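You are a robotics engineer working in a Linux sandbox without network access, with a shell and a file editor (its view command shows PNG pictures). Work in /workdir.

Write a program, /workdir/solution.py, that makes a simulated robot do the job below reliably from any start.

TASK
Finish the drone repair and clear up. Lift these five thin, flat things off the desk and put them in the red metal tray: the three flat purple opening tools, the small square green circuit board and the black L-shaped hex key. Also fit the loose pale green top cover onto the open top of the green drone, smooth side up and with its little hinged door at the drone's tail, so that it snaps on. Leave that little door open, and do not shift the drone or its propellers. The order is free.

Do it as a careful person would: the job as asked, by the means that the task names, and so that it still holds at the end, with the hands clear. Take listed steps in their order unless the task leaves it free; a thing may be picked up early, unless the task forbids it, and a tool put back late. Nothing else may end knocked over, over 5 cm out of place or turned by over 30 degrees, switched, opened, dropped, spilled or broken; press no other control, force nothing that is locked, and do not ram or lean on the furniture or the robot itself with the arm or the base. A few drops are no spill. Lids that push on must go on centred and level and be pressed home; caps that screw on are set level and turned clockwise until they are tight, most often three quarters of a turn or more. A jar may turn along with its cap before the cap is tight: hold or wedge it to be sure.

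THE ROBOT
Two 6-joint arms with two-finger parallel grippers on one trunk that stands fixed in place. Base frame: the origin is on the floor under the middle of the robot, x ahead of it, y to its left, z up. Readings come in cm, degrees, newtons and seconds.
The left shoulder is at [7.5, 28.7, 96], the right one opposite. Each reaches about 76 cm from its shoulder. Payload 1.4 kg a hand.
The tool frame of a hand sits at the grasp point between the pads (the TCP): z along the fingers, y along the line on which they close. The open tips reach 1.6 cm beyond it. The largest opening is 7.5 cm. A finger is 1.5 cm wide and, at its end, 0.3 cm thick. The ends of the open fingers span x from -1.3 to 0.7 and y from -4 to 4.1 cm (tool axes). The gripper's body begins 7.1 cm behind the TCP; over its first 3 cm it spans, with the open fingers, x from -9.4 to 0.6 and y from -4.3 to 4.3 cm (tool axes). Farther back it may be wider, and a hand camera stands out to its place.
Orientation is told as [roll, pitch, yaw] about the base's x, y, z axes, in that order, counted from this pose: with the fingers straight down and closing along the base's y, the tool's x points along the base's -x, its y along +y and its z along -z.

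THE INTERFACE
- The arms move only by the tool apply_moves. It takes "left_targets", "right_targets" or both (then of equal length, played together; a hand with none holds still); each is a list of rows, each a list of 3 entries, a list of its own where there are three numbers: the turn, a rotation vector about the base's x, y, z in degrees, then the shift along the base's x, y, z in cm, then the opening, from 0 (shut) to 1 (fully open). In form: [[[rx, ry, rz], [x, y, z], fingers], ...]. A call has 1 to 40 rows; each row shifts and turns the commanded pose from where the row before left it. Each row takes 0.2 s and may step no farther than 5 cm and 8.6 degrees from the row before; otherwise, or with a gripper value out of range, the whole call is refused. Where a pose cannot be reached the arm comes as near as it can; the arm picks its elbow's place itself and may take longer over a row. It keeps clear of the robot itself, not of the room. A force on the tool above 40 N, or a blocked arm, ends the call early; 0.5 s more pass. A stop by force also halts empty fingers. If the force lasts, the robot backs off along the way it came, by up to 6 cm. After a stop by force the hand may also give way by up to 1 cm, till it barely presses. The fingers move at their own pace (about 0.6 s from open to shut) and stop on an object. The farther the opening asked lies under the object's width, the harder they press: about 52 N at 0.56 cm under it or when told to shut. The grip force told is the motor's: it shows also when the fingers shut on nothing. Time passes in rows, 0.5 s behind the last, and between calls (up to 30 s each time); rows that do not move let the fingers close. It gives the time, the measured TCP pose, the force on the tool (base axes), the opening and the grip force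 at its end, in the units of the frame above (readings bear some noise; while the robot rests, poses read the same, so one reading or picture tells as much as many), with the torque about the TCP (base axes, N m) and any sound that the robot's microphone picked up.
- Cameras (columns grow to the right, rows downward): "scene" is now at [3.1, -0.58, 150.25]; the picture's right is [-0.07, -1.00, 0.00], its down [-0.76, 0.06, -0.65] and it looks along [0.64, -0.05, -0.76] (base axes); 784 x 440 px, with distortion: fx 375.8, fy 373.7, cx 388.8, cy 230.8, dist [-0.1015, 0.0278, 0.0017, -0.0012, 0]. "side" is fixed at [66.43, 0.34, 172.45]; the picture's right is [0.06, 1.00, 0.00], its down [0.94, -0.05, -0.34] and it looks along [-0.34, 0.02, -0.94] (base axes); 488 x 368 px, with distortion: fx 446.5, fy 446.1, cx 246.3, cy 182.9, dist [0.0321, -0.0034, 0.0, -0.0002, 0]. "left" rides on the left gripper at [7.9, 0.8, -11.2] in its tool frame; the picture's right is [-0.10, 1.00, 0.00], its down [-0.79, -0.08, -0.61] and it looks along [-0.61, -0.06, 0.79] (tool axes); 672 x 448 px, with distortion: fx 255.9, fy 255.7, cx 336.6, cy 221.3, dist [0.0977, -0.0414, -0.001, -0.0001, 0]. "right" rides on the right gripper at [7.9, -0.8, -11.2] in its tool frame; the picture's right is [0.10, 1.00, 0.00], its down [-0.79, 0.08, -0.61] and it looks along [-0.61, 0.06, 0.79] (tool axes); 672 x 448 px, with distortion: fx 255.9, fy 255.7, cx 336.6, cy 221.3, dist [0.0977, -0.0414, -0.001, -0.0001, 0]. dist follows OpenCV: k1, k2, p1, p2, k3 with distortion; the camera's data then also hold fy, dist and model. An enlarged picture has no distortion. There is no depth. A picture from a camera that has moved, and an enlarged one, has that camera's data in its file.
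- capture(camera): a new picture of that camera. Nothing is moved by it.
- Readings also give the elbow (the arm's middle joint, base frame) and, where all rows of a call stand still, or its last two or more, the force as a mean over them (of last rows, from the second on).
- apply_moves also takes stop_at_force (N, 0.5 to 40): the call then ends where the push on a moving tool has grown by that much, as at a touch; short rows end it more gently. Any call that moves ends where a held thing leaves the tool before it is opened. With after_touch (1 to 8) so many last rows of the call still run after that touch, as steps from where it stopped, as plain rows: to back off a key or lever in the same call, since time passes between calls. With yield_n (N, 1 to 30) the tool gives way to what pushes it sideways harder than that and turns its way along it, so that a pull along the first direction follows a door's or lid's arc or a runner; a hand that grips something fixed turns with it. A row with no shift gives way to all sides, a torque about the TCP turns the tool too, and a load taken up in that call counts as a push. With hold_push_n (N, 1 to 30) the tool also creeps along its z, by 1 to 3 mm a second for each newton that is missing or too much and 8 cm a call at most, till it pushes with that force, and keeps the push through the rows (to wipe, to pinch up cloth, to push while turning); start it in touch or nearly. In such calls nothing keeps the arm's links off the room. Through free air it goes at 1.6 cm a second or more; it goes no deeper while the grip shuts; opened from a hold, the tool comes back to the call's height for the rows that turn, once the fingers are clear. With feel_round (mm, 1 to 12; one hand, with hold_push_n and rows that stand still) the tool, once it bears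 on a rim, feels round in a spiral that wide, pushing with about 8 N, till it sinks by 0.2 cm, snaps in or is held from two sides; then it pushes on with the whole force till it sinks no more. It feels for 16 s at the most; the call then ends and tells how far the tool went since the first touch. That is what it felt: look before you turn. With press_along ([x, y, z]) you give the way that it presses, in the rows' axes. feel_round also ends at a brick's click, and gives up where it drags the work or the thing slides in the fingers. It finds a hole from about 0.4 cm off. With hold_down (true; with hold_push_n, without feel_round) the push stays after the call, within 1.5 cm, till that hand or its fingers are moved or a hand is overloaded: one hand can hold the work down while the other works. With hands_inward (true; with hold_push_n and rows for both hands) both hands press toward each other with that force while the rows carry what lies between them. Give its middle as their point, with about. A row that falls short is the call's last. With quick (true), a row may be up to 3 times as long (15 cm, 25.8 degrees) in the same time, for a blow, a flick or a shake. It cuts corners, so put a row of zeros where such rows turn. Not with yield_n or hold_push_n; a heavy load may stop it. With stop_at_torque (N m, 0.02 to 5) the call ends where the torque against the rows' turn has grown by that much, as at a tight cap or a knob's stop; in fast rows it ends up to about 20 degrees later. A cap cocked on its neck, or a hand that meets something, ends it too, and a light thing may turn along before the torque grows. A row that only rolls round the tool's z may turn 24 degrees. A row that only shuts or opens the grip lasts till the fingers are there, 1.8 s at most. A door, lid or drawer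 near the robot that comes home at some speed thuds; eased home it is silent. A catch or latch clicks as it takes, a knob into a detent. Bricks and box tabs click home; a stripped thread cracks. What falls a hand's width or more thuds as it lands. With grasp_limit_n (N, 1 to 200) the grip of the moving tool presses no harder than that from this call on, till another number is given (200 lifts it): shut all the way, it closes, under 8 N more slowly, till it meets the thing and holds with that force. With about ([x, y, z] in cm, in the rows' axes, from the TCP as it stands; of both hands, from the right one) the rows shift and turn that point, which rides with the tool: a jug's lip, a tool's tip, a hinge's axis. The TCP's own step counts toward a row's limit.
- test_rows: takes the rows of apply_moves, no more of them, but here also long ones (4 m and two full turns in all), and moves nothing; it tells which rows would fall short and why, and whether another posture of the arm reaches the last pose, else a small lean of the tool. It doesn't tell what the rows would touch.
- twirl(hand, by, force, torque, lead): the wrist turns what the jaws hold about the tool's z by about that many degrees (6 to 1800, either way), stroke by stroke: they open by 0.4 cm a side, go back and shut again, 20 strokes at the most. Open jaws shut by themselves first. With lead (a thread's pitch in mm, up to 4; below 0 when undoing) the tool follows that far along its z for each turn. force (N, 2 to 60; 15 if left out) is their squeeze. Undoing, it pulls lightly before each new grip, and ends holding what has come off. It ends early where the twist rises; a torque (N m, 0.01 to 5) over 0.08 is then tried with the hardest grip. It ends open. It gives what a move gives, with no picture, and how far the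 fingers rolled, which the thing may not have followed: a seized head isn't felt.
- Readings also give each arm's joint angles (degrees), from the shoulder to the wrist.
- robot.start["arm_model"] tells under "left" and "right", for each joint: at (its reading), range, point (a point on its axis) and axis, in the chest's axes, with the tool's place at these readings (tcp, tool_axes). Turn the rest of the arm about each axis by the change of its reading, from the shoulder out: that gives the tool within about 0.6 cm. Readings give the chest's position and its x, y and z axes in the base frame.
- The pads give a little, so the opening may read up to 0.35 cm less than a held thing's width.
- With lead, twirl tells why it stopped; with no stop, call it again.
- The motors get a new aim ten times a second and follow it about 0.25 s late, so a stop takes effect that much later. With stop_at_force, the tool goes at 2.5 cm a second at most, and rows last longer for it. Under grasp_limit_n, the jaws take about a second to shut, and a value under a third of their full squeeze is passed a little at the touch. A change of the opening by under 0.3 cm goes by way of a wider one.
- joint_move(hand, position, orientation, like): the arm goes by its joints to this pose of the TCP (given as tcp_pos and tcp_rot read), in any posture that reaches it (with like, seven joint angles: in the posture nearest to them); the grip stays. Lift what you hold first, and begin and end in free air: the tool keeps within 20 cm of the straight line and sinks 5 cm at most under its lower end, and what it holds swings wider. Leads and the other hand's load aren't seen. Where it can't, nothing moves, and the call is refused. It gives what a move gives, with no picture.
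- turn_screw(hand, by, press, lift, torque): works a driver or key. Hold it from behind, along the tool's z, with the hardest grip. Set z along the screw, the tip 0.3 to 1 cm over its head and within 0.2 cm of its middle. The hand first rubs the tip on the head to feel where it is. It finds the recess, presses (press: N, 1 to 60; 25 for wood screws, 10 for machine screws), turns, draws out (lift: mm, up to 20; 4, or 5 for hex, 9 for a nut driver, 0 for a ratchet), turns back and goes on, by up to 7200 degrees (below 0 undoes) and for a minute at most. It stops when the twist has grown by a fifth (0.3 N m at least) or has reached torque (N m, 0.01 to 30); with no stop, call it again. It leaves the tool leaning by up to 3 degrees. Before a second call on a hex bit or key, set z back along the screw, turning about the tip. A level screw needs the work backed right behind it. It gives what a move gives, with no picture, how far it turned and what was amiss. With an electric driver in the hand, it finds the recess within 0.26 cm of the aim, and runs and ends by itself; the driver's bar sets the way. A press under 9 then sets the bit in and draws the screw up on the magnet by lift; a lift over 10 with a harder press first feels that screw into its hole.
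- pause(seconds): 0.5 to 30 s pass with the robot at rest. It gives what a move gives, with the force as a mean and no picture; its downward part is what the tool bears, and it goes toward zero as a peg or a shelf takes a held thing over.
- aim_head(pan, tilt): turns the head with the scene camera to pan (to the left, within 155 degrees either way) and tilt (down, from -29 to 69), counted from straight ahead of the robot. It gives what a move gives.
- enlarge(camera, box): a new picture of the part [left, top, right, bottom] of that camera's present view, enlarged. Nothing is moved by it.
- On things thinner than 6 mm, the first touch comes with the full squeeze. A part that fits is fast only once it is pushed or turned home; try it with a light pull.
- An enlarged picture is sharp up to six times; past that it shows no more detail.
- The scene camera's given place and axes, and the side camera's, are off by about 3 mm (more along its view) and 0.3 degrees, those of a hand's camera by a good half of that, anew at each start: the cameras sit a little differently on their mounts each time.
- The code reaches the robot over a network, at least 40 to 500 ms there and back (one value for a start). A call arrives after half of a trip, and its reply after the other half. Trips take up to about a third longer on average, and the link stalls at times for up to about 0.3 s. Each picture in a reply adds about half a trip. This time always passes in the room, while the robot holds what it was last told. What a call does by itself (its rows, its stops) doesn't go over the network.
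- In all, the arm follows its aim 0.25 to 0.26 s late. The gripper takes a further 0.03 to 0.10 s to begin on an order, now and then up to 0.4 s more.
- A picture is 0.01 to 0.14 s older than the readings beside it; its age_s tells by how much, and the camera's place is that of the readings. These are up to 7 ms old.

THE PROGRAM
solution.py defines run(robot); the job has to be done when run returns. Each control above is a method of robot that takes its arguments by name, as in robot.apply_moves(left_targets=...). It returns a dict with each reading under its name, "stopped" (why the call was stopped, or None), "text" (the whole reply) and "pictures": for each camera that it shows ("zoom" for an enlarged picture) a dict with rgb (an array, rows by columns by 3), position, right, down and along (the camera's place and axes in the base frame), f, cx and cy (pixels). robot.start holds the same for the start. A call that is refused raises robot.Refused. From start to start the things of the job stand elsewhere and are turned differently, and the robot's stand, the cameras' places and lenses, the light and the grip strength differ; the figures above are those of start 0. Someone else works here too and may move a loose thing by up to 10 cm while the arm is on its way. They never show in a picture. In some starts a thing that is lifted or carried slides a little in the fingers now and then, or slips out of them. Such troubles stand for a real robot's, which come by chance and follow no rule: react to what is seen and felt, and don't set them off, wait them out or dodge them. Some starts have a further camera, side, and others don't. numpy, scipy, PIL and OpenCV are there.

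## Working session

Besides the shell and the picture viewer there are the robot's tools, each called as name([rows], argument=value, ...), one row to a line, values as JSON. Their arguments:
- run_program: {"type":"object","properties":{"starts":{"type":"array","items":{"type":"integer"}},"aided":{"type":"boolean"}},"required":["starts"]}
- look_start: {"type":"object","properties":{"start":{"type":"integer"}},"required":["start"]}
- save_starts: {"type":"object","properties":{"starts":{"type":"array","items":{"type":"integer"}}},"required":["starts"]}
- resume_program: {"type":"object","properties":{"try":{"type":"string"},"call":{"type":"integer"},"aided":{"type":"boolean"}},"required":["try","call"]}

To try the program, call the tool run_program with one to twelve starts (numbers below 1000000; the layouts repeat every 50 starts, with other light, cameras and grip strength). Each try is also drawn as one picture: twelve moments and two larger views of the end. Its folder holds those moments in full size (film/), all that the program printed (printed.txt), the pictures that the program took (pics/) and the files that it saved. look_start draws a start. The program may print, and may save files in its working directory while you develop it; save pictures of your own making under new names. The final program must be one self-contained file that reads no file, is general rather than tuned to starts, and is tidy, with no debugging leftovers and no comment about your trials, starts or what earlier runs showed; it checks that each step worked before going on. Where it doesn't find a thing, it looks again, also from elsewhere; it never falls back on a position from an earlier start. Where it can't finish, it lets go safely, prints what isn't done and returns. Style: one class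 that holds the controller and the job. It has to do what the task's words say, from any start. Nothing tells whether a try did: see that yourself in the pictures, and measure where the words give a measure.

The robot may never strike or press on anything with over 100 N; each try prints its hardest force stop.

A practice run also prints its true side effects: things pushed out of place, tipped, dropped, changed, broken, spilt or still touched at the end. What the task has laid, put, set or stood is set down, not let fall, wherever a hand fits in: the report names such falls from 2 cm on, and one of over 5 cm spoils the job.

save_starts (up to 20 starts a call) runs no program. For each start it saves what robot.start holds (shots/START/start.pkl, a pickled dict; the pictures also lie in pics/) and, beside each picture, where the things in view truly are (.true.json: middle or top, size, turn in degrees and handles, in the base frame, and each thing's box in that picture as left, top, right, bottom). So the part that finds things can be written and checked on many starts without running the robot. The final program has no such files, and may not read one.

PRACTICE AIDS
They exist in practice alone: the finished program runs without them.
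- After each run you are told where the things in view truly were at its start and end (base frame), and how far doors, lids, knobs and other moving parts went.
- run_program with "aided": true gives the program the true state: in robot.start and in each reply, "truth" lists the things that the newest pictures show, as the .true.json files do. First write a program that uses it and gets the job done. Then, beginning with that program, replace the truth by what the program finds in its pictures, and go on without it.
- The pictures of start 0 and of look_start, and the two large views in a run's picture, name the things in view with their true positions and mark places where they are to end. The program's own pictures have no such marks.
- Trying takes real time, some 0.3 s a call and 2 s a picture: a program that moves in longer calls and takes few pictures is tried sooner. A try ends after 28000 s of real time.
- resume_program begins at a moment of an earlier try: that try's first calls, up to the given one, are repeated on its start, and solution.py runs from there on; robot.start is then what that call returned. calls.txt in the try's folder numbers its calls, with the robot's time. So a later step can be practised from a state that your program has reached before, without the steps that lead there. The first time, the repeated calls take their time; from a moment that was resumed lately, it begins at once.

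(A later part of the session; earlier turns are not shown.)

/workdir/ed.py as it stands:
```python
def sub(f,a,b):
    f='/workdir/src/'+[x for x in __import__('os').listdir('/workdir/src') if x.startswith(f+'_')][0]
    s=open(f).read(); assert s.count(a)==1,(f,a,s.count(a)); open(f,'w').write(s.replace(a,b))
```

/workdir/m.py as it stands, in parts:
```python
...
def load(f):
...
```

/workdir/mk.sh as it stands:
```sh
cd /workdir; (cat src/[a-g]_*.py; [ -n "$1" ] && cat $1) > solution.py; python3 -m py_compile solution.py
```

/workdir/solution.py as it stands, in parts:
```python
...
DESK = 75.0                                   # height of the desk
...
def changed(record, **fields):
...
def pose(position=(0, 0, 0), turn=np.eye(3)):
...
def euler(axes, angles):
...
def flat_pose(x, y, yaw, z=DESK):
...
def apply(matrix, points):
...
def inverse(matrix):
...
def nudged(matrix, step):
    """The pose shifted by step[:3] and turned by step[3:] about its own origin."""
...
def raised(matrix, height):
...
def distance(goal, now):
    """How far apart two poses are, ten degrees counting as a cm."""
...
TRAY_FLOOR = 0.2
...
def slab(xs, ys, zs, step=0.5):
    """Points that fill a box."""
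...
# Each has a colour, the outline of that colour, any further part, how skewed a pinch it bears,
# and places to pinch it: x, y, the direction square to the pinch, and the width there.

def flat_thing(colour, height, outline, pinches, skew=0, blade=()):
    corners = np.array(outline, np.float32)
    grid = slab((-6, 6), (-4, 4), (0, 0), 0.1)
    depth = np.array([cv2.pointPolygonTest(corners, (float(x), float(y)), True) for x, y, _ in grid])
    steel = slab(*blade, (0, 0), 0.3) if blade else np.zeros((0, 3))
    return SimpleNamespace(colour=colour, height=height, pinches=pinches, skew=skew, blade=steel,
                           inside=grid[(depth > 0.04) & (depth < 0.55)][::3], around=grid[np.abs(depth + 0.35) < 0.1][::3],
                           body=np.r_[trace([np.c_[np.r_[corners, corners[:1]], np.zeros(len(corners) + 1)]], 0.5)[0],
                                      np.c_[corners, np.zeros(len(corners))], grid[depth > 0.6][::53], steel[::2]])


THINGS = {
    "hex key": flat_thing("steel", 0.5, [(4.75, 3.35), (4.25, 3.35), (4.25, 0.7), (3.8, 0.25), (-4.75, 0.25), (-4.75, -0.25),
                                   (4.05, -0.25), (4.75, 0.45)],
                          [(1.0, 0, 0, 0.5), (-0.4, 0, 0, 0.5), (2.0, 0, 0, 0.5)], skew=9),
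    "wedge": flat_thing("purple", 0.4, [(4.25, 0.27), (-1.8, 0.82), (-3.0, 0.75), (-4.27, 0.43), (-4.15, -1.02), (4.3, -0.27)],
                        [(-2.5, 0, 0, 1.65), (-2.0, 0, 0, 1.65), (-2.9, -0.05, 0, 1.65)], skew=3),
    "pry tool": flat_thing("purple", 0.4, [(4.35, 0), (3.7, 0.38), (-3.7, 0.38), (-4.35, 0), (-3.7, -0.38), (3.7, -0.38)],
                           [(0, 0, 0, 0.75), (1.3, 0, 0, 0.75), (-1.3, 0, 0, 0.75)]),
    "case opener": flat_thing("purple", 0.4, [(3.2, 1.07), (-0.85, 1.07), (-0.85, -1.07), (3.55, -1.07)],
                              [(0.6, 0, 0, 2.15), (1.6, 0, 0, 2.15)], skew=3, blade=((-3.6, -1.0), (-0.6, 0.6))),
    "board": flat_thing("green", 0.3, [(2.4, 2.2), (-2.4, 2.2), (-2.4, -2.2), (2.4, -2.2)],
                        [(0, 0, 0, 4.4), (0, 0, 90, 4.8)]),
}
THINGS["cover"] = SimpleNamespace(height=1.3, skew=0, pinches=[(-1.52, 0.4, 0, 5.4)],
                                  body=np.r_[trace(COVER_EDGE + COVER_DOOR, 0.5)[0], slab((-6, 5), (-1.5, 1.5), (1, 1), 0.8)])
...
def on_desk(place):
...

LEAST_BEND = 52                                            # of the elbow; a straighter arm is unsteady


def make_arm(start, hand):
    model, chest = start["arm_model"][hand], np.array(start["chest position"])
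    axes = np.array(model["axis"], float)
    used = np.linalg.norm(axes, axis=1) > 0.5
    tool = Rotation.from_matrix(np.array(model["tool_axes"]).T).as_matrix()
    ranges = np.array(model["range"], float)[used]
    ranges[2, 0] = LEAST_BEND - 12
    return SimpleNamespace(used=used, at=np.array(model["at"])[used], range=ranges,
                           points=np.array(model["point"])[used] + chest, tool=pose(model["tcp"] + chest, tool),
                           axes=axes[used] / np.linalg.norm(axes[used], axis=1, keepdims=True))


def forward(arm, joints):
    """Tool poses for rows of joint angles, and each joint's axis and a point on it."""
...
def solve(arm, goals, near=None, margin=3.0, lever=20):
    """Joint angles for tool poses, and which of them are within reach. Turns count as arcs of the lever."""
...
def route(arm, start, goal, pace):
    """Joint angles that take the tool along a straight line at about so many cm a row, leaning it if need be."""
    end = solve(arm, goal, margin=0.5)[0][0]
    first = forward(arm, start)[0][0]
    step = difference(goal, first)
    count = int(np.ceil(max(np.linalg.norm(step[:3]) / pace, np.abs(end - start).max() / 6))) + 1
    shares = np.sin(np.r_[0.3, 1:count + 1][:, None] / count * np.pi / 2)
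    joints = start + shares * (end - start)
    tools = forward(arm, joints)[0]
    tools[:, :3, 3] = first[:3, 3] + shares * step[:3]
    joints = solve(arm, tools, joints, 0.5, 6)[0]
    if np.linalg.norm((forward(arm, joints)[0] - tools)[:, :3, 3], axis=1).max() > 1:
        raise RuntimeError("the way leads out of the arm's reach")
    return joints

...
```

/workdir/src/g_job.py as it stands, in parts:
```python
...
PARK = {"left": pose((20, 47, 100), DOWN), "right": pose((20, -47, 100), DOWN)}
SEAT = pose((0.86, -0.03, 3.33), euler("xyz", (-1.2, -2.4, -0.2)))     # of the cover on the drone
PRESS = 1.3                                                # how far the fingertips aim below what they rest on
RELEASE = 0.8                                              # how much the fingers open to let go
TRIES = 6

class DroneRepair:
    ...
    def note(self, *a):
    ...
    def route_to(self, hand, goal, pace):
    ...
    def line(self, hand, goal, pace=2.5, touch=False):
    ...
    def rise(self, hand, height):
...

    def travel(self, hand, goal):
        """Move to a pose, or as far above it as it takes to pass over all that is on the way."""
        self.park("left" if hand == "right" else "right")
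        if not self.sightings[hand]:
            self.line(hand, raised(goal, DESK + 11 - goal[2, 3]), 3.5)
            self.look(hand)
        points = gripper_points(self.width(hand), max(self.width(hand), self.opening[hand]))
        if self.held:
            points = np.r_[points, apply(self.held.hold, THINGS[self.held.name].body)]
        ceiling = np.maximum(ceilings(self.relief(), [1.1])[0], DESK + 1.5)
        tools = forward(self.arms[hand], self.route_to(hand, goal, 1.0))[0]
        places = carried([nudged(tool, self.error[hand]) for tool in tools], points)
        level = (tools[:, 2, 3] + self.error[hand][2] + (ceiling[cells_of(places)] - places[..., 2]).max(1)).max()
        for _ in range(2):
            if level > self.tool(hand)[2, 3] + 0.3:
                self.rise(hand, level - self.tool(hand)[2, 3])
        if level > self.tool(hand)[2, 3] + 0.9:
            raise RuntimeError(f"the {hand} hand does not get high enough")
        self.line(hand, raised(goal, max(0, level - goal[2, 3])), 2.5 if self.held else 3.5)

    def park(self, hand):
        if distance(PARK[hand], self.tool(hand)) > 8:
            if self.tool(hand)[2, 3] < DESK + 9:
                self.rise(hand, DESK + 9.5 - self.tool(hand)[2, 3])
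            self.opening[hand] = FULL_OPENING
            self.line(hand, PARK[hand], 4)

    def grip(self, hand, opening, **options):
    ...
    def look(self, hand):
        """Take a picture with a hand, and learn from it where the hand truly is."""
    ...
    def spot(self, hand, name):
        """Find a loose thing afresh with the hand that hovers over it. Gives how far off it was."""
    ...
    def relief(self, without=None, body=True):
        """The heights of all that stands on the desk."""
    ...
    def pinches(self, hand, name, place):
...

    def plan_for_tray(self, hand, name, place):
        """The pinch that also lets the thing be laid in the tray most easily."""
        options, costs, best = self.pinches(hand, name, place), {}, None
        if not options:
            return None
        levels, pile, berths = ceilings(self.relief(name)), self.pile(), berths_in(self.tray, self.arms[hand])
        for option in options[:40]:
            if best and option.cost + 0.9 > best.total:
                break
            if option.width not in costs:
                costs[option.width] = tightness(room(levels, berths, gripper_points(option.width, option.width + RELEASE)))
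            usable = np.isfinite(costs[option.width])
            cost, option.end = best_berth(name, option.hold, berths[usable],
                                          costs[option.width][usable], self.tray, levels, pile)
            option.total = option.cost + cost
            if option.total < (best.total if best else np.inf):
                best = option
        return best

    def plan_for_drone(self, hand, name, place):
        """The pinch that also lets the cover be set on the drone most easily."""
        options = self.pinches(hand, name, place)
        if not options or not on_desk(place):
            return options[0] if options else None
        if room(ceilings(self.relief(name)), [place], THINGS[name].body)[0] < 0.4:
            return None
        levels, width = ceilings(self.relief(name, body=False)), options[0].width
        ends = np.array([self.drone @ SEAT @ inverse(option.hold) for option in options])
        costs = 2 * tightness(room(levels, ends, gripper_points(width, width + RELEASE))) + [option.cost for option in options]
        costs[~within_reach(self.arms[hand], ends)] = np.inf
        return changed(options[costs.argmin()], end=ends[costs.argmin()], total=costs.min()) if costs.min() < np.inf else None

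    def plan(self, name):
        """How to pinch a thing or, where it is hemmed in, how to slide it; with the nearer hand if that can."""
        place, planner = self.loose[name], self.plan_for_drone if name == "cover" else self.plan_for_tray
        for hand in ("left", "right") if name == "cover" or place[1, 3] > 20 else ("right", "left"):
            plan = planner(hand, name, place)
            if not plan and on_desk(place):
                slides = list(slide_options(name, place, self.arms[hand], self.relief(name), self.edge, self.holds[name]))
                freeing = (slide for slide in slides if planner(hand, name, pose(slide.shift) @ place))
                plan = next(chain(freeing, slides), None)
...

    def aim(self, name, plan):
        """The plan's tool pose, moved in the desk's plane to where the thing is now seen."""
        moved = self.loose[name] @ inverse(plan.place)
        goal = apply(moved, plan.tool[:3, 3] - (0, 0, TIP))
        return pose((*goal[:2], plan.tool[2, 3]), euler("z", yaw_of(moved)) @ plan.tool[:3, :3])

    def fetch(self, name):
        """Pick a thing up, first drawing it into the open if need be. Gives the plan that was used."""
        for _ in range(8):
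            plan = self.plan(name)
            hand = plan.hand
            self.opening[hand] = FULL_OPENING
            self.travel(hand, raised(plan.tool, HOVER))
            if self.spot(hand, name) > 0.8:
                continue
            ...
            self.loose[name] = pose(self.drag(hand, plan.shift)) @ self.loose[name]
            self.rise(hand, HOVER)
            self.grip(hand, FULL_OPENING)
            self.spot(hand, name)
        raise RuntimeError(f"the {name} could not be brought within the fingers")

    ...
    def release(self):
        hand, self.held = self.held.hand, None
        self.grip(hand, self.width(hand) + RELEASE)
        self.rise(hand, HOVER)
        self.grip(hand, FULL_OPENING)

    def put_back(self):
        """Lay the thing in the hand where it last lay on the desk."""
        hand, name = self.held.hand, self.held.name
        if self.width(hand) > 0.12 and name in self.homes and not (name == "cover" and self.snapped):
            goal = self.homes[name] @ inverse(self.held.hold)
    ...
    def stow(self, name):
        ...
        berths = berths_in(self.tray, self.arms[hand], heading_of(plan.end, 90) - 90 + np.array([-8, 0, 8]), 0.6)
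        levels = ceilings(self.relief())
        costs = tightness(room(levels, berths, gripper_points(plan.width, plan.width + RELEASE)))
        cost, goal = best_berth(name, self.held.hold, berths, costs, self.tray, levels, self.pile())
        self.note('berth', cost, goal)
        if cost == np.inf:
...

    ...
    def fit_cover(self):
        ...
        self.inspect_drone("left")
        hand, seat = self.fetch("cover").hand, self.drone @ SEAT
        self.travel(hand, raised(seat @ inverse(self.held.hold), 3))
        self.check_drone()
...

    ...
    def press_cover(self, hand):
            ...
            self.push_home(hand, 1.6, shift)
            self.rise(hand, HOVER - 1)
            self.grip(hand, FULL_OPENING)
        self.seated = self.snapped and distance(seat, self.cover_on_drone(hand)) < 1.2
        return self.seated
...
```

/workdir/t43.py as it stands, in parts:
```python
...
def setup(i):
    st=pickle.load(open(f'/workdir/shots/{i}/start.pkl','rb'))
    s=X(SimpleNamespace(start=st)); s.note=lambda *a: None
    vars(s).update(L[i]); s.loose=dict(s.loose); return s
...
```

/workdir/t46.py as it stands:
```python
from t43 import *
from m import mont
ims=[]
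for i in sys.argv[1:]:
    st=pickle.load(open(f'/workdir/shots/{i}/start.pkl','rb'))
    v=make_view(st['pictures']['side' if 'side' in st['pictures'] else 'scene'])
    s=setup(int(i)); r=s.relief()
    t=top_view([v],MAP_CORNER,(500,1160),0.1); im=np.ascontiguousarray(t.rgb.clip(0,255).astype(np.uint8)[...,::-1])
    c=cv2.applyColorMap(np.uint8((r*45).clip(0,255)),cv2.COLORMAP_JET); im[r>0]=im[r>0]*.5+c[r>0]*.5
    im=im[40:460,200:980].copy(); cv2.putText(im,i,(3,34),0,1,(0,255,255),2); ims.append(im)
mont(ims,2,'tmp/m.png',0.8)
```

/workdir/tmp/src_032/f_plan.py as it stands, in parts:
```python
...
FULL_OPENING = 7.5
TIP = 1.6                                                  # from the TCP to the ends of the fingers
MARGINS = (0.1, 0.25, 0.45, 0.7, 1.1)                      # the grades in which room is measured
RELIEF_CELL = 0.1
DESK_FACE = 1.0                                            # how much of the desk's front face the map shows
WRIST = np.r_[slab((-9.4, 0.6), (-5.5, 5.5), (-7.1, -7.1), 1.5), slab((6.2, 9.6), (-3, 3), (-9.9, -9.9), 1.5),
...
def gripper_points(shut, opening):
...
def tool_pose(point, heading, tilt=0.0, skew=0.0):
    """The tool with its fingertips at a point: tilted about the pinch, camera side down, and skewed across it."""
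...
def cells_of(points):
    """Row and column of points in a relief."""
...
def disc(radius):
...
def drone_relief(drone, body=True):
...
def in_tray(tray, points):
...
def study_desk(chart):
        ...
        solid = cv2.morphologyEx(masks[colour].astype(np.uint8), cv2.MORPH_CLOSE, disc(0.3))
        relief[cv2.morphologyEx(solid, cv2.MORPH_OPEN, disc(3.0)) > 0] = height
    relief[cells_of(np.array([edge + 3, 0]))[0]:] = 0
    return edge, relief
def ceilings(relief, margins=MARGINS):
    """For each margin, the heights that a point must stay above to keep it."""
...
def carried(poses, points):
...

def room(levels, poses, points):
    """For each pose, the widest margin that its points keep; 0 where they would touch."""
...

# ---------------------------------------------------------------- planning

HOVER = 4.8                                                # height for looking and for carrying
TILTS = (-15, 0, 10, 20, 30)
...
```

View /workdir/tmp/m.png

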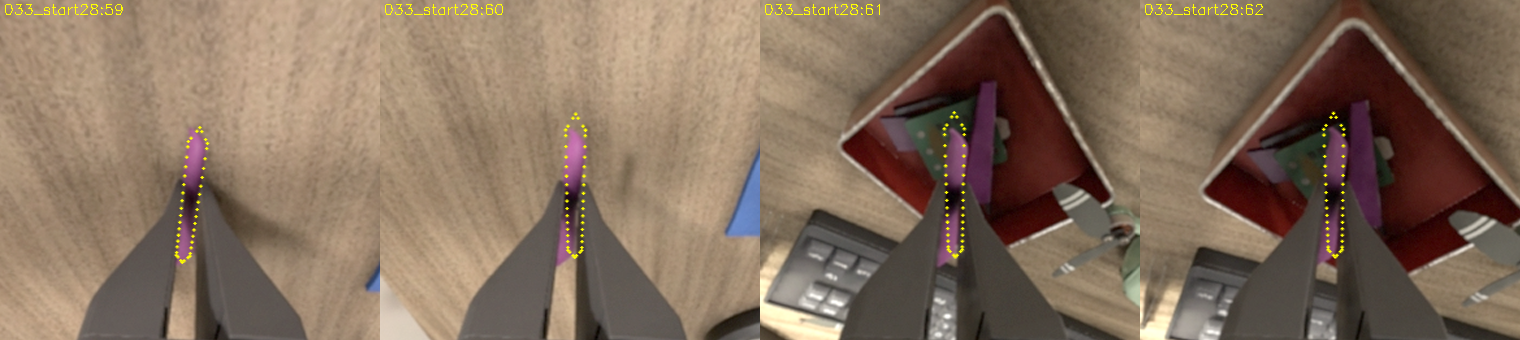

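```bash
cd /workdir
python3 - <<'EOF'
import pickle
L=pickle.load(open('/workdir/tmp/layouts.pkl','rb'))
for k in ('edge','clutter'): L[29][k]=L[8][k]
L[29]['loose']['cover']=L[8]['loose']['cover']
pickle.dump(L,open('/workdir/tmp/layouts.pkl','wb'))
EOF
cat > tmp/e1.py <<'EOF'
from ed import sub
sub('e','''LEAST_BEND = 52                                            # of the elbow; a straighter arm is unsteady
''','''LEAST_BEND = 40                                            # of the elbow; a straighter arm is unsteady
''')
sub('e','ranges[2, 0] = LEAST_BEND - 12','ranges[2, 0] = LEAST_BEND')
sub('e','''count * np.pi / 2)
''','''count * np.pi / 2) ** (2 if pace > 2 else 1)
''')
sub('f','''        relief[cv2.morphologyEx(solid, cv2.MORPH_OPEN, disc(3.0)) > 0] = height
''','''        solid &= cv2.dilate(cv2.erode(solid, disc(3.0)), disc(4.0))
        for outline in cv2.findContours(solid, cv2.RETR_EXTERNAL, cv2.CHAIN_APPROX_SIMPLE)[0]:
            if cv2.contourArea(outline) > 25 / RELIEF_CELL ** 2:
                cv2.fillConvexPoly(relief, cv2.convexHull(outline), height)
''')
s=open('/workdir/src/f_plan.py').read()
a=s.index('def room('); b=s.index('# ---------------------------------------------------------------- planning')
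s=s[:a]+'''def lifts_needed(levels, poses, points):
    """For each margin and each pose, how far its points must be raised to keep that margin."""
    places = carried(poses, points)
    cells = cells_of(places)
    return np.array([(level[cells] - places[..., 2]).max(1) for level in levels])


def tightness(levels, poses, points):
    """The cost of each pose for the little room that its points have; infinite where they would touch."""
    return np.where(lifts_needed(levels, poses, points) < 0, MARGIN_COSTS[:, None], np.inf).min(0)


'''+s[b:]
s=s.replace('''RELIEF_CELL = 0.1
''','''MARGIN_COSTS = 0.5 / np.array(MARGINS)
RELIEF_CELL = 0.1
''')
a=s.index('TILTS = ')
s=s[:a]+'''TILTS = (-15, 0, 10, 20, 30, 40)


def heading_of(place, direction):
    along = place[:3, :3] @ euler("z", direction)[:, 0]
    return np.degrees(np.arctan2(along[1], along[0]))


def strain(arm, tools):
    """The cost of each pose for how far the arm must stretch; infinite where it cannot reach."""
    joints, reached = solve(arm, tools)
    return np.where(reached, (np.maximum(LEAST_BEND + 22 - joints[:, 2], 0) / 8) ** 2, np.inf)


def over(arm, point):
    """The most upright pose in which an arm easily reaches a point with its fingertips."""
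    bearing = np.degrees(np.arctan2(*(point - arm.points[0])[1::-1]))
    tools = np.array([tool_pose(point, bearing, tilt) for tilt in (0, 10, 20, 30, 40)])
    return tools[np.r_[strain(arm, tools)[:-1] < 1, True].argmax()]


def repeats(hold, tried):
    return sum(distance(hold, earlier) < 0.7 for earlier in tried)


def pinch_options(name, place, arm, levels, edge, tried):
    """Ways to pinch a thing where it lies, the best first; holds that were tried before come later."""
    thing, options = THINGS[name], []
    for rank, (x, y, direction, width) in enumerate(thing.pinches):
        point = np.r_[apply(place, (x, y, 0))[:2], max(place[2, 3], DESK)]
        tilts = TILTS[:-1] if name == "cover" else TILTS
        ways = list(product(heading_of(place, direction) + np.array([0, 180]), tilts, {0, thing.skew, -thing.skew}))
        lead = (thing.height / 4, 0, 0)                    # the fingers widen away from the camera
        tools = np.array([tool_pose(point - euler("z", way[0]) @ lead, *way) for way in ways])
        awkward = strain(arm, tools) + [0.2 * rank + (tilt / 25) ** 2 + 0.8 * bool(skew) for _, tilt, skew in ways]
        for slack in (1.8, 1.1):
            opening = width + slack
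            tips = carried(tools, np.array([(0, side * opening / 2, TIP) for side in (-1, 1)]))
            overhang = np.clip(edge + 0.5 - tips[..., 0], 0, 1)
            overhang[tips[..., 2] > tips[:, ::-1, 2] + 0.1] *= 0.3     # the higher finger cannot catch on the edge
            costs = awkward + 0.9 / slack + tightness(levels, tools, gripper_points(width, opening)) + 6 * overhang.sum(1)
            options += [SimpleNamespace(cost=cost + repeats(inverse(tool) @ place, tried), tool=tool,
                                        hold=inverse(tool) @ place, width=width, opening=opening, shift=None)
                        for cost, tool in zip(costs, tools) if cost < 8]
    return sorted(options, key=lambda option: option.cost)


def touch_options(name, place, arm, levels, tried):
    """Ways to set the fingertips on a thing, or behind one that would roll under them."""
    thing, options = THINGS[name], []
    _, _, direction, width = thing.pinches[0]
    for (rank, (x, y)), turn in product(enumerate(thing.touches), range(0, 360, 30)):
        heading = heading_of(place, direction) + turn
        hook = euler("z", heading)[:, 0] * (thing.rolls and turn in (90, 270))
        point = apply(place, (x, y, 0)) + (1.1 * hook if hook.any() else (0, 0, thing.height))
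        apart = turn in (90, 270) or turn in (0, 180) and width > 2.5      # tips apart keep it from turning
        effort = 0.5 * rank + 3 * (thing.rolls and not hook.any())
        for opening, skews in [(1.5 if width > 2.5 else 2.2, [0])] * apart + [(0.3, (0, 12, -12, 24, -24))]:
            ways = list(product(TILTS, skews))
            tools = np.array([tool_pose(point, heading, *way) for way in ways])
            points = gripper_points(opening, opening)
            costs = strain(arm, tools) + [effort + (opening < 1) + (tilt / 25) ** 2 + (skew / 18) ** 2 for tilt, skew in ways]
            options += [SimpleNamespace(cost=cost + 2 * repeats(inverse(tool) @ place, tried), tool=tool, hook=hook,
                                        hold=inverse(tool) @ place, opening=opening, points=points)
                        for cost, tool in zip(costs + tightness(levels, tools, points), tools) if cost < 11]
    return sorted(options, key=lambda option: option.cost)


def slide_options(name, place, arm, relief, edge, tried):
    """Ways to draw a thing into the open or nearer to the arm, the best first."""
    levels, body = ceilings(relief), apply(place, THINGS[name].body)
    gaps = RELIEF_CELL * cv2.distanceTransform(np.uint8(relief == 0), cv2.DIST_L2, 5)
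    touches = touch_options(name, place, arm, levels, tried)

    def trouble(shift):
        crowding = [np.mean(np.exp(-gaps[cells_of(body + share * shift)] / 0.6)) for share in np.linspace(0, 1, 7)]
        end = body + shift
        return (30 * max(crowding) + 10 * np.mean(crowding) + max(0, 3.5 - gaps[cells_of(end)].min())
                + 0.5 * max(0, np.linalg.norm((end.mean(0) - arm.points[0])[:2]) - 45)
                + 2 * max(0, edge + 1.5 - end[:, 0].min()) + 0.1 * np.linalg.norm(shift))

    shifts = [euler("z", angle) @ (length, 0, 0) for angle in range(0, 360, 15) for length in (2.5, 4, 6, 9, 13)]
    for shift in sorted(shifts, key=trouble)[:20]:
        best = SimpleNamespace(cost=12)
        for touch in [touch for touch in touches if touch.hook @ shift <= -0.8 * touch.hook.any() * np.linalg.norm(shift)][:60]:
            if touch.cost < best.cost:
                tools = np.array([pose(share * shift) @ touch.tool for share in np.linspace(0, 1, 7)])
                cost = touch.cost + tightness(levels, tools[1:], touch.points).max()
                if cost < best.cost and (cost := cost + strain(arm, tools[-1])[0]) < best.cost:
                    best = changed(touch, cost=cost, shift=shift, gain=trouble(0 * shift) - trouble(shift))
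        if best.cost < 12:
            yield best


def berths_in(tray, arm, headings=range(0, 360, 15), step=1.0):
    """The poses with the fingertips on the tray's floor that the arm reaches, and the strain of each."""
    points = apply(tray, slab((-4.5, 4.5), (-3, 3), (TRAY_FLOOR, TRAY_FLOOR), step))
    upright = np.array([tool_pose(np.zeros(3), heading, tilt) for heading in headings for tilt in TILTS])
    tools = np.concatenate([pose(point) @ upright for point in points])
    costs = strain(arm, tools)
    return tools[costs < np.inf], costs[costs < np.inf]


def best_berth(name, hold, width, berths, tray, levels, pile):
    """The cost and the tool pose at which to let go of a thing; as low as there is room for."""
    points = np.r_[apply(hold, THINGS[name].body), [(0, 0, TIP)]]
    tools, costs = berths
    lean = np.degrees(np.arccos(np.abs((tools @ hold)[:, 2, 2]).clip(0, 1)))
    fitting = (lean < 24) & in_tray(tray, carried(tools, points)).all(1)
    tools, costs, lean = tools[fitting], costs[fitting], lean[fitting]
    if not len(tools):
        return np.inf, None
    places = carried(tools, points)
    below = pile[cells_of(places)]
    tools[:, 2, 3] += (DESK + TRAY_FLOOR + below - places[..., 2]).max(1)
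    falls = lifts_needed(levels, tools, np.r_[points, gripper_points(width, width + RELEASE)]).clip(0)
    costs = (np.where(falls < 2.8, 2 * falls + falls ** 2, np.inf) + MARGIN_COSTS[:, None]
             + costs + (lean / 15) ** 2 + 3 * below.mean(1) + below.max(1))
    margin, best = np.unravel_index(costs.argmin(), costs.shape)
    return costs[margin, best], raised(tools[best], falls[margin, best])
'''
s=s.replace('''HOVER = 4.8 ''','''RELEASE = 0.8                                              # how much the fingers open to let go
HOVER = 4.8 ''')
open('/workdir/src/f_plan.py','w').write(s)
sub('g','''RELEASE = 0.8                                              # how much the fingers open to let go
''','')
sub('d','''def flat_thing(colour, height, outline, pinches, skew=0, blade=()):''','''def flat_thing(colour, height, outline, pinches, touches, skew=0, blade=(), rolls=False):''')
sub('d','pinches=pinches, skew=skew, blade=steel,','pinches=pinches, touches=touches, skew=skew, blade=steel, rolls=rolls,')
sub('d','''# and places to pinch it: x, y, the direction square to the pinch, and the width there.''','''# places to pinch it (x, y, the direction square to the pinch, the width there) and places to slide it by.''')
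sub('d','(2.0, 0, 0, 0.5)], skew=9)','(2.0, 0, 0, 0.5)], [(1.0, 0), (-1.5, 0), (2.5, 0)], skew=9)')
sub('d','(-2.9, -0.05, 0, 1.65)], skew=3)','(-2.9, -0.05, 0, 1.65)], [(-2.0, 0), (0, 0), (2.0, 0)], skew=3)')
sub('d','(-1.3, 0, 0, 0.75)]),','(-1.3, 0, 0, 0.75)], [(0, 0)], rolls=True),')
sub('d','(1.6, 0, 0, 2.15)], skew=3,','(1.6, 0, 0, 2.15)], [(0.6, 0), (2.0, 0)], skew=3,')
sub('d','(0, 0, 90, 4.8)]),','(0, 0, 90, 4.8)], [(0, 0)]),')
sub('d','pinches=[(-1.52, 0.4, 0, 5.4)],','pinches=[(-1.52, 0.4, 0, 5.4)], touches=[(-1.5, 0.4), (-3.8, -0.6), (2.5, 0)], rolls=False,')
s=open('/workdir/src/g_job.py').read()
a=s.index('    def plan_for_tray'); b=s.index('    def aim(')
s=s[:a]+'''    def plan_for_tray(self, hand, name, place):
        """The pinch that also lets the thing be laid in the tray most easily."""
        options, best = self.pinches(hand, name, place), SimpleNamespace(total=np.inf)
        if not options:
            return None
        levels, pile, berths = ceilings(self.relief(name)), self.pile(), berths_in(self.tray, self.arms[hand], step=1.2)
        for option in options[:30]:
            if option.cost + 1.5 > best.total:
                break
            cost, end = best_berth(name, option.hold, option.width, berths, self.tray, levels, pile)
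            if option.cost + cost < best.total:
                best = changed(option, end=end, total=option.cost + cost)
        return best if best.total < np.inf else None

    def plan_for_drone(self, hand, name, place, turns=(30, -30, 60, -60)):
        """The pinch that also lets the cover be set on the drone most easily, or else be laid down to better purpose."""
        options, arm = self.pinches(hand, name, place), self.arms[hand]
        if not options or not on_desk(place):
            return options[0] if options else None
        if tightness(ceilings(self.relief(name)), [place], THINGS[name].body)[0] > MARGIN_COSTS[2]:
            return None
        levels = ceilings(self.relief(name, body=False))
        points = gripper_points(options[0].width, options[0].width + RELEASE)

        def cheapest(goals):
            choices = [(option, goal @ inverse(option.hold), option.cost + cost) for goal, cost in goals for option in options]
            ends = np.array([end for _, end, _ in choices])
            costs = strain(arm, ends) + 2 * tightness(levels, ends, points) + [cost for _, _, cost in choices]
            option, end, _ = choices[costs.argmin()]
            return changed(option, end=end, total=costs.min()) if costs.min() < np.inf else None

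        seats = [(self.drone @ SEAT @ pose((0, 0, 0.045 * abs(roll)), euler("x", roll)), (roll / 2) ** 2)
                 for roll in (0, 2.5, -2.5, 5, -5)]           # a slight lean lengthens the reach
        plan = cheapest(seats)
        for turned in (place @ flat_pose(0, 0, turn, 0) for turn in turns):
            if not plan and self.plan_for_drone(hand, name, turned, ()):
                plan = cheapest([(turned, 0)])
        return plan

    def plan(self, name):
        """How to pinch a thing or, where it is hemmed in, how to slide it; with the nearer hand if that can."""
        place, planner = self.loose[name], self.plan_for_drone if name == "cover" else self.plan_for_tray
        for hand in ("left", "right") if name == "cover" or place[1, 3] > 20 else ("right", "left"):
            self.get_bearings(hand)
            plan = planner(hand, name, place)
            if not plan and on_desk(place):
                slides = list(slide_options(name, place, self.arms[hand], self.relief(name), self.edge, self.holds[name]))
                freeing = (slide for slide in slides if planner(hand, name, pose(slide.shift) @ place))
                plan = next(chain(freeing, (slide for slide in slides if slide.gain > 0.5)), None)
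            if plan:
                self.note('plan', name, hand, plan)
                return changed(plan, hand=hand, place=place)
        raise RuntimeError(f"there is no way to get at the {name}")

'''+s[b:]
a=s.index('    def travel('); b=s.index('    def park(')
s=s[:a]+'''    def travel(self, hand, goal, opening=None):
        """Move to a pose, or as far above it as it takes to pass over all that is on the way."""
        self.get_bearings(hand)
        self.park(OTHER[hand])
        opening = opening or self.opening[hand]
        points = gripper_points(self.width(hand), max(self.width(hand), opening))
        if self.held:
            points = np.r_[points, apply(self.held.hold, THINGS[self.held.name].body)]
        ceiling = np.max([*ceilings(self.relief(), [1.1]), *ceilings(drone_relief(self.drone), [2.2])], 0).clip(DESK + 1.5)
        tools = np.array([nudged(tool, self.error[hand]) for tool in forward(self.arms[hand], self.route_to(hand, goal, 1.0))[0]])
        level = (tools[:, 2, 3] + lifts_needed([ceiling], tools, points)).max()
        for _ in range(2):
            if level > self.tool(hand)[2, 3] + 0.3:
                self.rise(hand, level - self.tool(hand)[2, 3])
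        if level > self.tool(hand)[2, 3] + 0.9:
            raise RuntimeError(f"the {hand} hand does not get high enough")
        self.opening[hand] = opening
        self.line(hand, raised(goal, max(0, level - goal[2, 3])), 2.5 if self.held else 3.5)

    def get_bearings(self, hand):
        """Before a hand first comes near anything, it learns from high up where it truly is."""
        if not self.sightings[hand]:
            self.park(OTHER[hand])
            self.line(hand, over(self.arms[hand], np.array([self.edge + 14, PARK[hand][1, 3] / 2, DESK + 11])), 3.5)
            self.look(hand)

'''+s[b:]
s=s.replace('''SEAT = pose(''','''OTHER = {"left": "right", "right": "left"}
SEAT = pose(''')
s=s.replace('''            self.opening[hand] = FULL_OPENING
            self.travel(hand, goal)
''','''            self.travel(hand, goal, FULL_OPENING)
''')
s=s.replace('''            self.opening[hand] = FULL_OPENING
            self.travel(hand, raised(plan.tool, HOVER))
''','''            self.travel(hand, raised(plan.tool, HOVER), FULL_OPENING)
''')
s=s.replace('''            self.rise(hand, HOVER)
            self.grip(hand, FULL_OPENING)
            self.spot(hand, name)
''','''            self.withdraw(hand, HOVER)
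            self.spot(hand, name)
''')
s=s.replace('''        self.grip(hand, self.width(hand) + RELEASE)
        self.rise(hand, HOVER)
        self.grip(hand, FULL_OPENING)
''','''        self.grip(hand, self.width(hand) + RELEASE)
        self.withdraw(hand, HOVER)

    def withdraw(self, hand, height):
        """Rise, and open the fingers where they have room."""
        self.rise(hand, height)
        self.travel(hand, self.tool(hand), FULL_OPENING)
''')
s=s.replace('''            self.rise(hand, HOVER - 1)
            self.grip(hand, FULL_OPENING)
''','''            self.withdraw(hand, HOVER - 1)
''')
s=s.replace('''        self.opening[hand] = FULL_OPENING
        self.travel(hand, over(self.arms[hand], self.drone[:3, 3] + (0, 0, 9)))
''','''        self.travel(hand, over(self.arms[hand], self.drone[:3, 3] + (0, 0, 9)), FULL_OPENING)
''')
s=s.replace('''        levels = ceilings(self.relief())
        costs = tightness(room(levels, berths, gripper_points(plan.width, plan.width + RELEASE)))
        cost, goal = best_berth(name, self.held.hold, berths, costs, self.tray, levels, self.pile())
''','''        cost, goal = best_berth(name, self.held.hold, plan.width, berths, self.tray, ceilings(self.relief()), self.pile())
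''')
s=s.replace('''        hand, seat = self.fetch("cover").hand, self.drone @ SEAT
''','''        plan = self.fetch("cover")
        if on_desk(plan.end @ plan.hold):                      # it lay the wrong way for the drone
            self.homes["cover"] = plan.end @ plan.hold
            self.put_back()
            plan = self.fetch("cover")
        hand, seat = plan.hand, plan.end @ plan.hold
        if on_desk(seat):
            raise RuntimeError("the cover cannot be brought to the drone as it is held")
''')
open('/workdir/src/g_job.py','w').write(s)
EOF
cp -r src tmp/src_033; PYTHONPATH=. python3 tmp/e1.py && sh mk.sh xdbg.py && grep -n "room(\|within_reach" solution.py; sed -i 's/s=X(SimpleNamespace(start=st)); s.note=lambda \*a: None/s=X(SimpleNamespace(start=st)); s.note=s.get_bearings=lambda *a: None/' t43.py
(python3 t43.py all 20 27 39 29 > tmp/a.txt & python3 t43.py all 32 28 38 12 26 > tmp/b.txt; wait) ; cat tmp/a.txt tmp/b.txt | sed 's/ s-\?0 / /g; s/ 0\.  \]/]/' | cut -c1-125
```

```text
20    cover left SLIDE 52.05 34.21 76.30 h92 t-0 by [-6.5  11.26 ]
20 cover left 46.65 42.91 75.00 h92 t-0 op7.2 cost 1.0/3.2 -> 45.56 16.44 78.28 h1 t-2 s1 cpu 14
27    wedge right SLIDE 61.28 -12.11 75.62 h-0 t30 by [ -3.36 -12.56  ]
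27 wedge right 57.54 -20.35 75.15 h90 t20 s-3 op3.5 cost 3.8/6.5 -> 54.12 -11.56 76.25 h15 t20 cpu 23
27    pry tool right SLIDE 64.06 -19.90 75.22 h12 t30 by [-11.26  -6.5   ]
27 pry tool right 51.36 -26.80 75.00 h102 t-0 op2.5 cost 1.0/5.1 -> 51.81 -7.59 76.50 h-90 t-0 cpu 34
27 cover left 52.25 26.00 75.00 h93 t-0 op7.2 cost 1.0/5.3 -> 51.89 7.73 78.36 h-117 t-2 s4 cpu 34
39    wedge right SLIDE 61.50 2.37 75.69 h30 t40 s12 by [ -0. -13.   0.]
39    wedge right SLIDE 61.59 -10.80 75.62 h-0 t30 by [-12.56  -3.36  ]
39 wedge right 48.64 -14.99 75.15 h-90 t20 op3.5 cost 1.6/5.1 -> 54.13 0.50 77.23 h15 t30 cpu 19
39 cover left 52.26 36.46 75.00 h92 t-0 op7.2 cost 1.0/3.2 -> 48.30 17.67 78.27 h44 t-2 s1 cpu 19
29 cover left 47.65 26.37 75.22 h-88 t30 op7.2 cost 2.4/4.6 -> 48.58 12.55 78.50 h3 t32 s-1 cpu 15
32 board right 37.55 -30.31 75.15 h-1 t20 op6.2 cost 1.6/13.8 -> 51.36 2.19 78.99 h15 t40 cpu 13
32 cover left 47.44 36.75 75.23 h-87 t30 op7.2 cost 2.4/6.2 -> 47.94 21.04 78.62 h-7 t32 s2 cpu 13
28 pry tool right 58.01 -19.69 75.12 h114 t-15 op2.5 cost 6.2/8.5 -> 48.63 -1.89 75.89 h-90 t-15 cpu 7
28 cover left 47.26 31.81 75.22 h-87 t30 op7.2 cost 2.4/4.6 -> 43.98 15.38 78.49 h-10 t32 s-1 cpu 17
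38    wedge right SLIDE 51.49 -7.48 75.40 h-39 t-0 s12 by [ -3.36 -12.56  ]
38 wedge right 48.84 -15.49 75.00 h-99 t-0 op3.5 cost 1.0/4.6 -> 43.06 -2.62 76.40 h90 t-0 cpu 25
38 cover left 42.15 36.77 75.22 h-87 t30 op7.2 cost 2.4/4.6 -> 36.96 16.86 78.49 h-79 t32 s-1 cpu 25
12    wedge right SLIDE 45.27 -6.09 75.40 h-64 t-0 by [-0. -4.  0.]
12 wedge right 46.00 -10.14 75.06 h-4 t10 op3.5 cost 1.1/6.8 -> 48.73 7.30 78.55 h45 t30 cpu 23
12    cover left SLIDE 47.05 36.47 76.30 h-87 t-0 by [1.04 3.86]
12 cover left 48.09 40.29 75.22 h-87 t30 op7.2 cost 2.4/4.6 -> 39.28 19.54 78.48 h-4 t32 s-2 cpu 26
26    wedge right SLIDE 59.74 -9.95 75.62 h-3 t30 by [-12.56  -3.36  ]
26 wedge right 46.81 -13.02 75.06 h-93 t10 op3.5 cost 1.1/6.6 -> 44.83 0.08 77.20 h-15 t20 cpu 23
26 cover left 47.44 36.75 75.23 h-87 t30 op7.2 cost 2.4/4.6 -> 46.53 16.39 78.49 h-13 t33 s-1 cpu 24
```

```bash
cd /workdir && python3 - <<'EOF'
from ed import sub
sub('g','(roll / 2) ** 2)','(roll / 1.4) ** 2)')
sub('g','self.travel(hand, raised(plan.end, HOVER - 0.4))','self.travel(hand, raised(plan.end, 2.5))')
EOF
sh mk.sh xdbg.py
```

```text
(no output)
```

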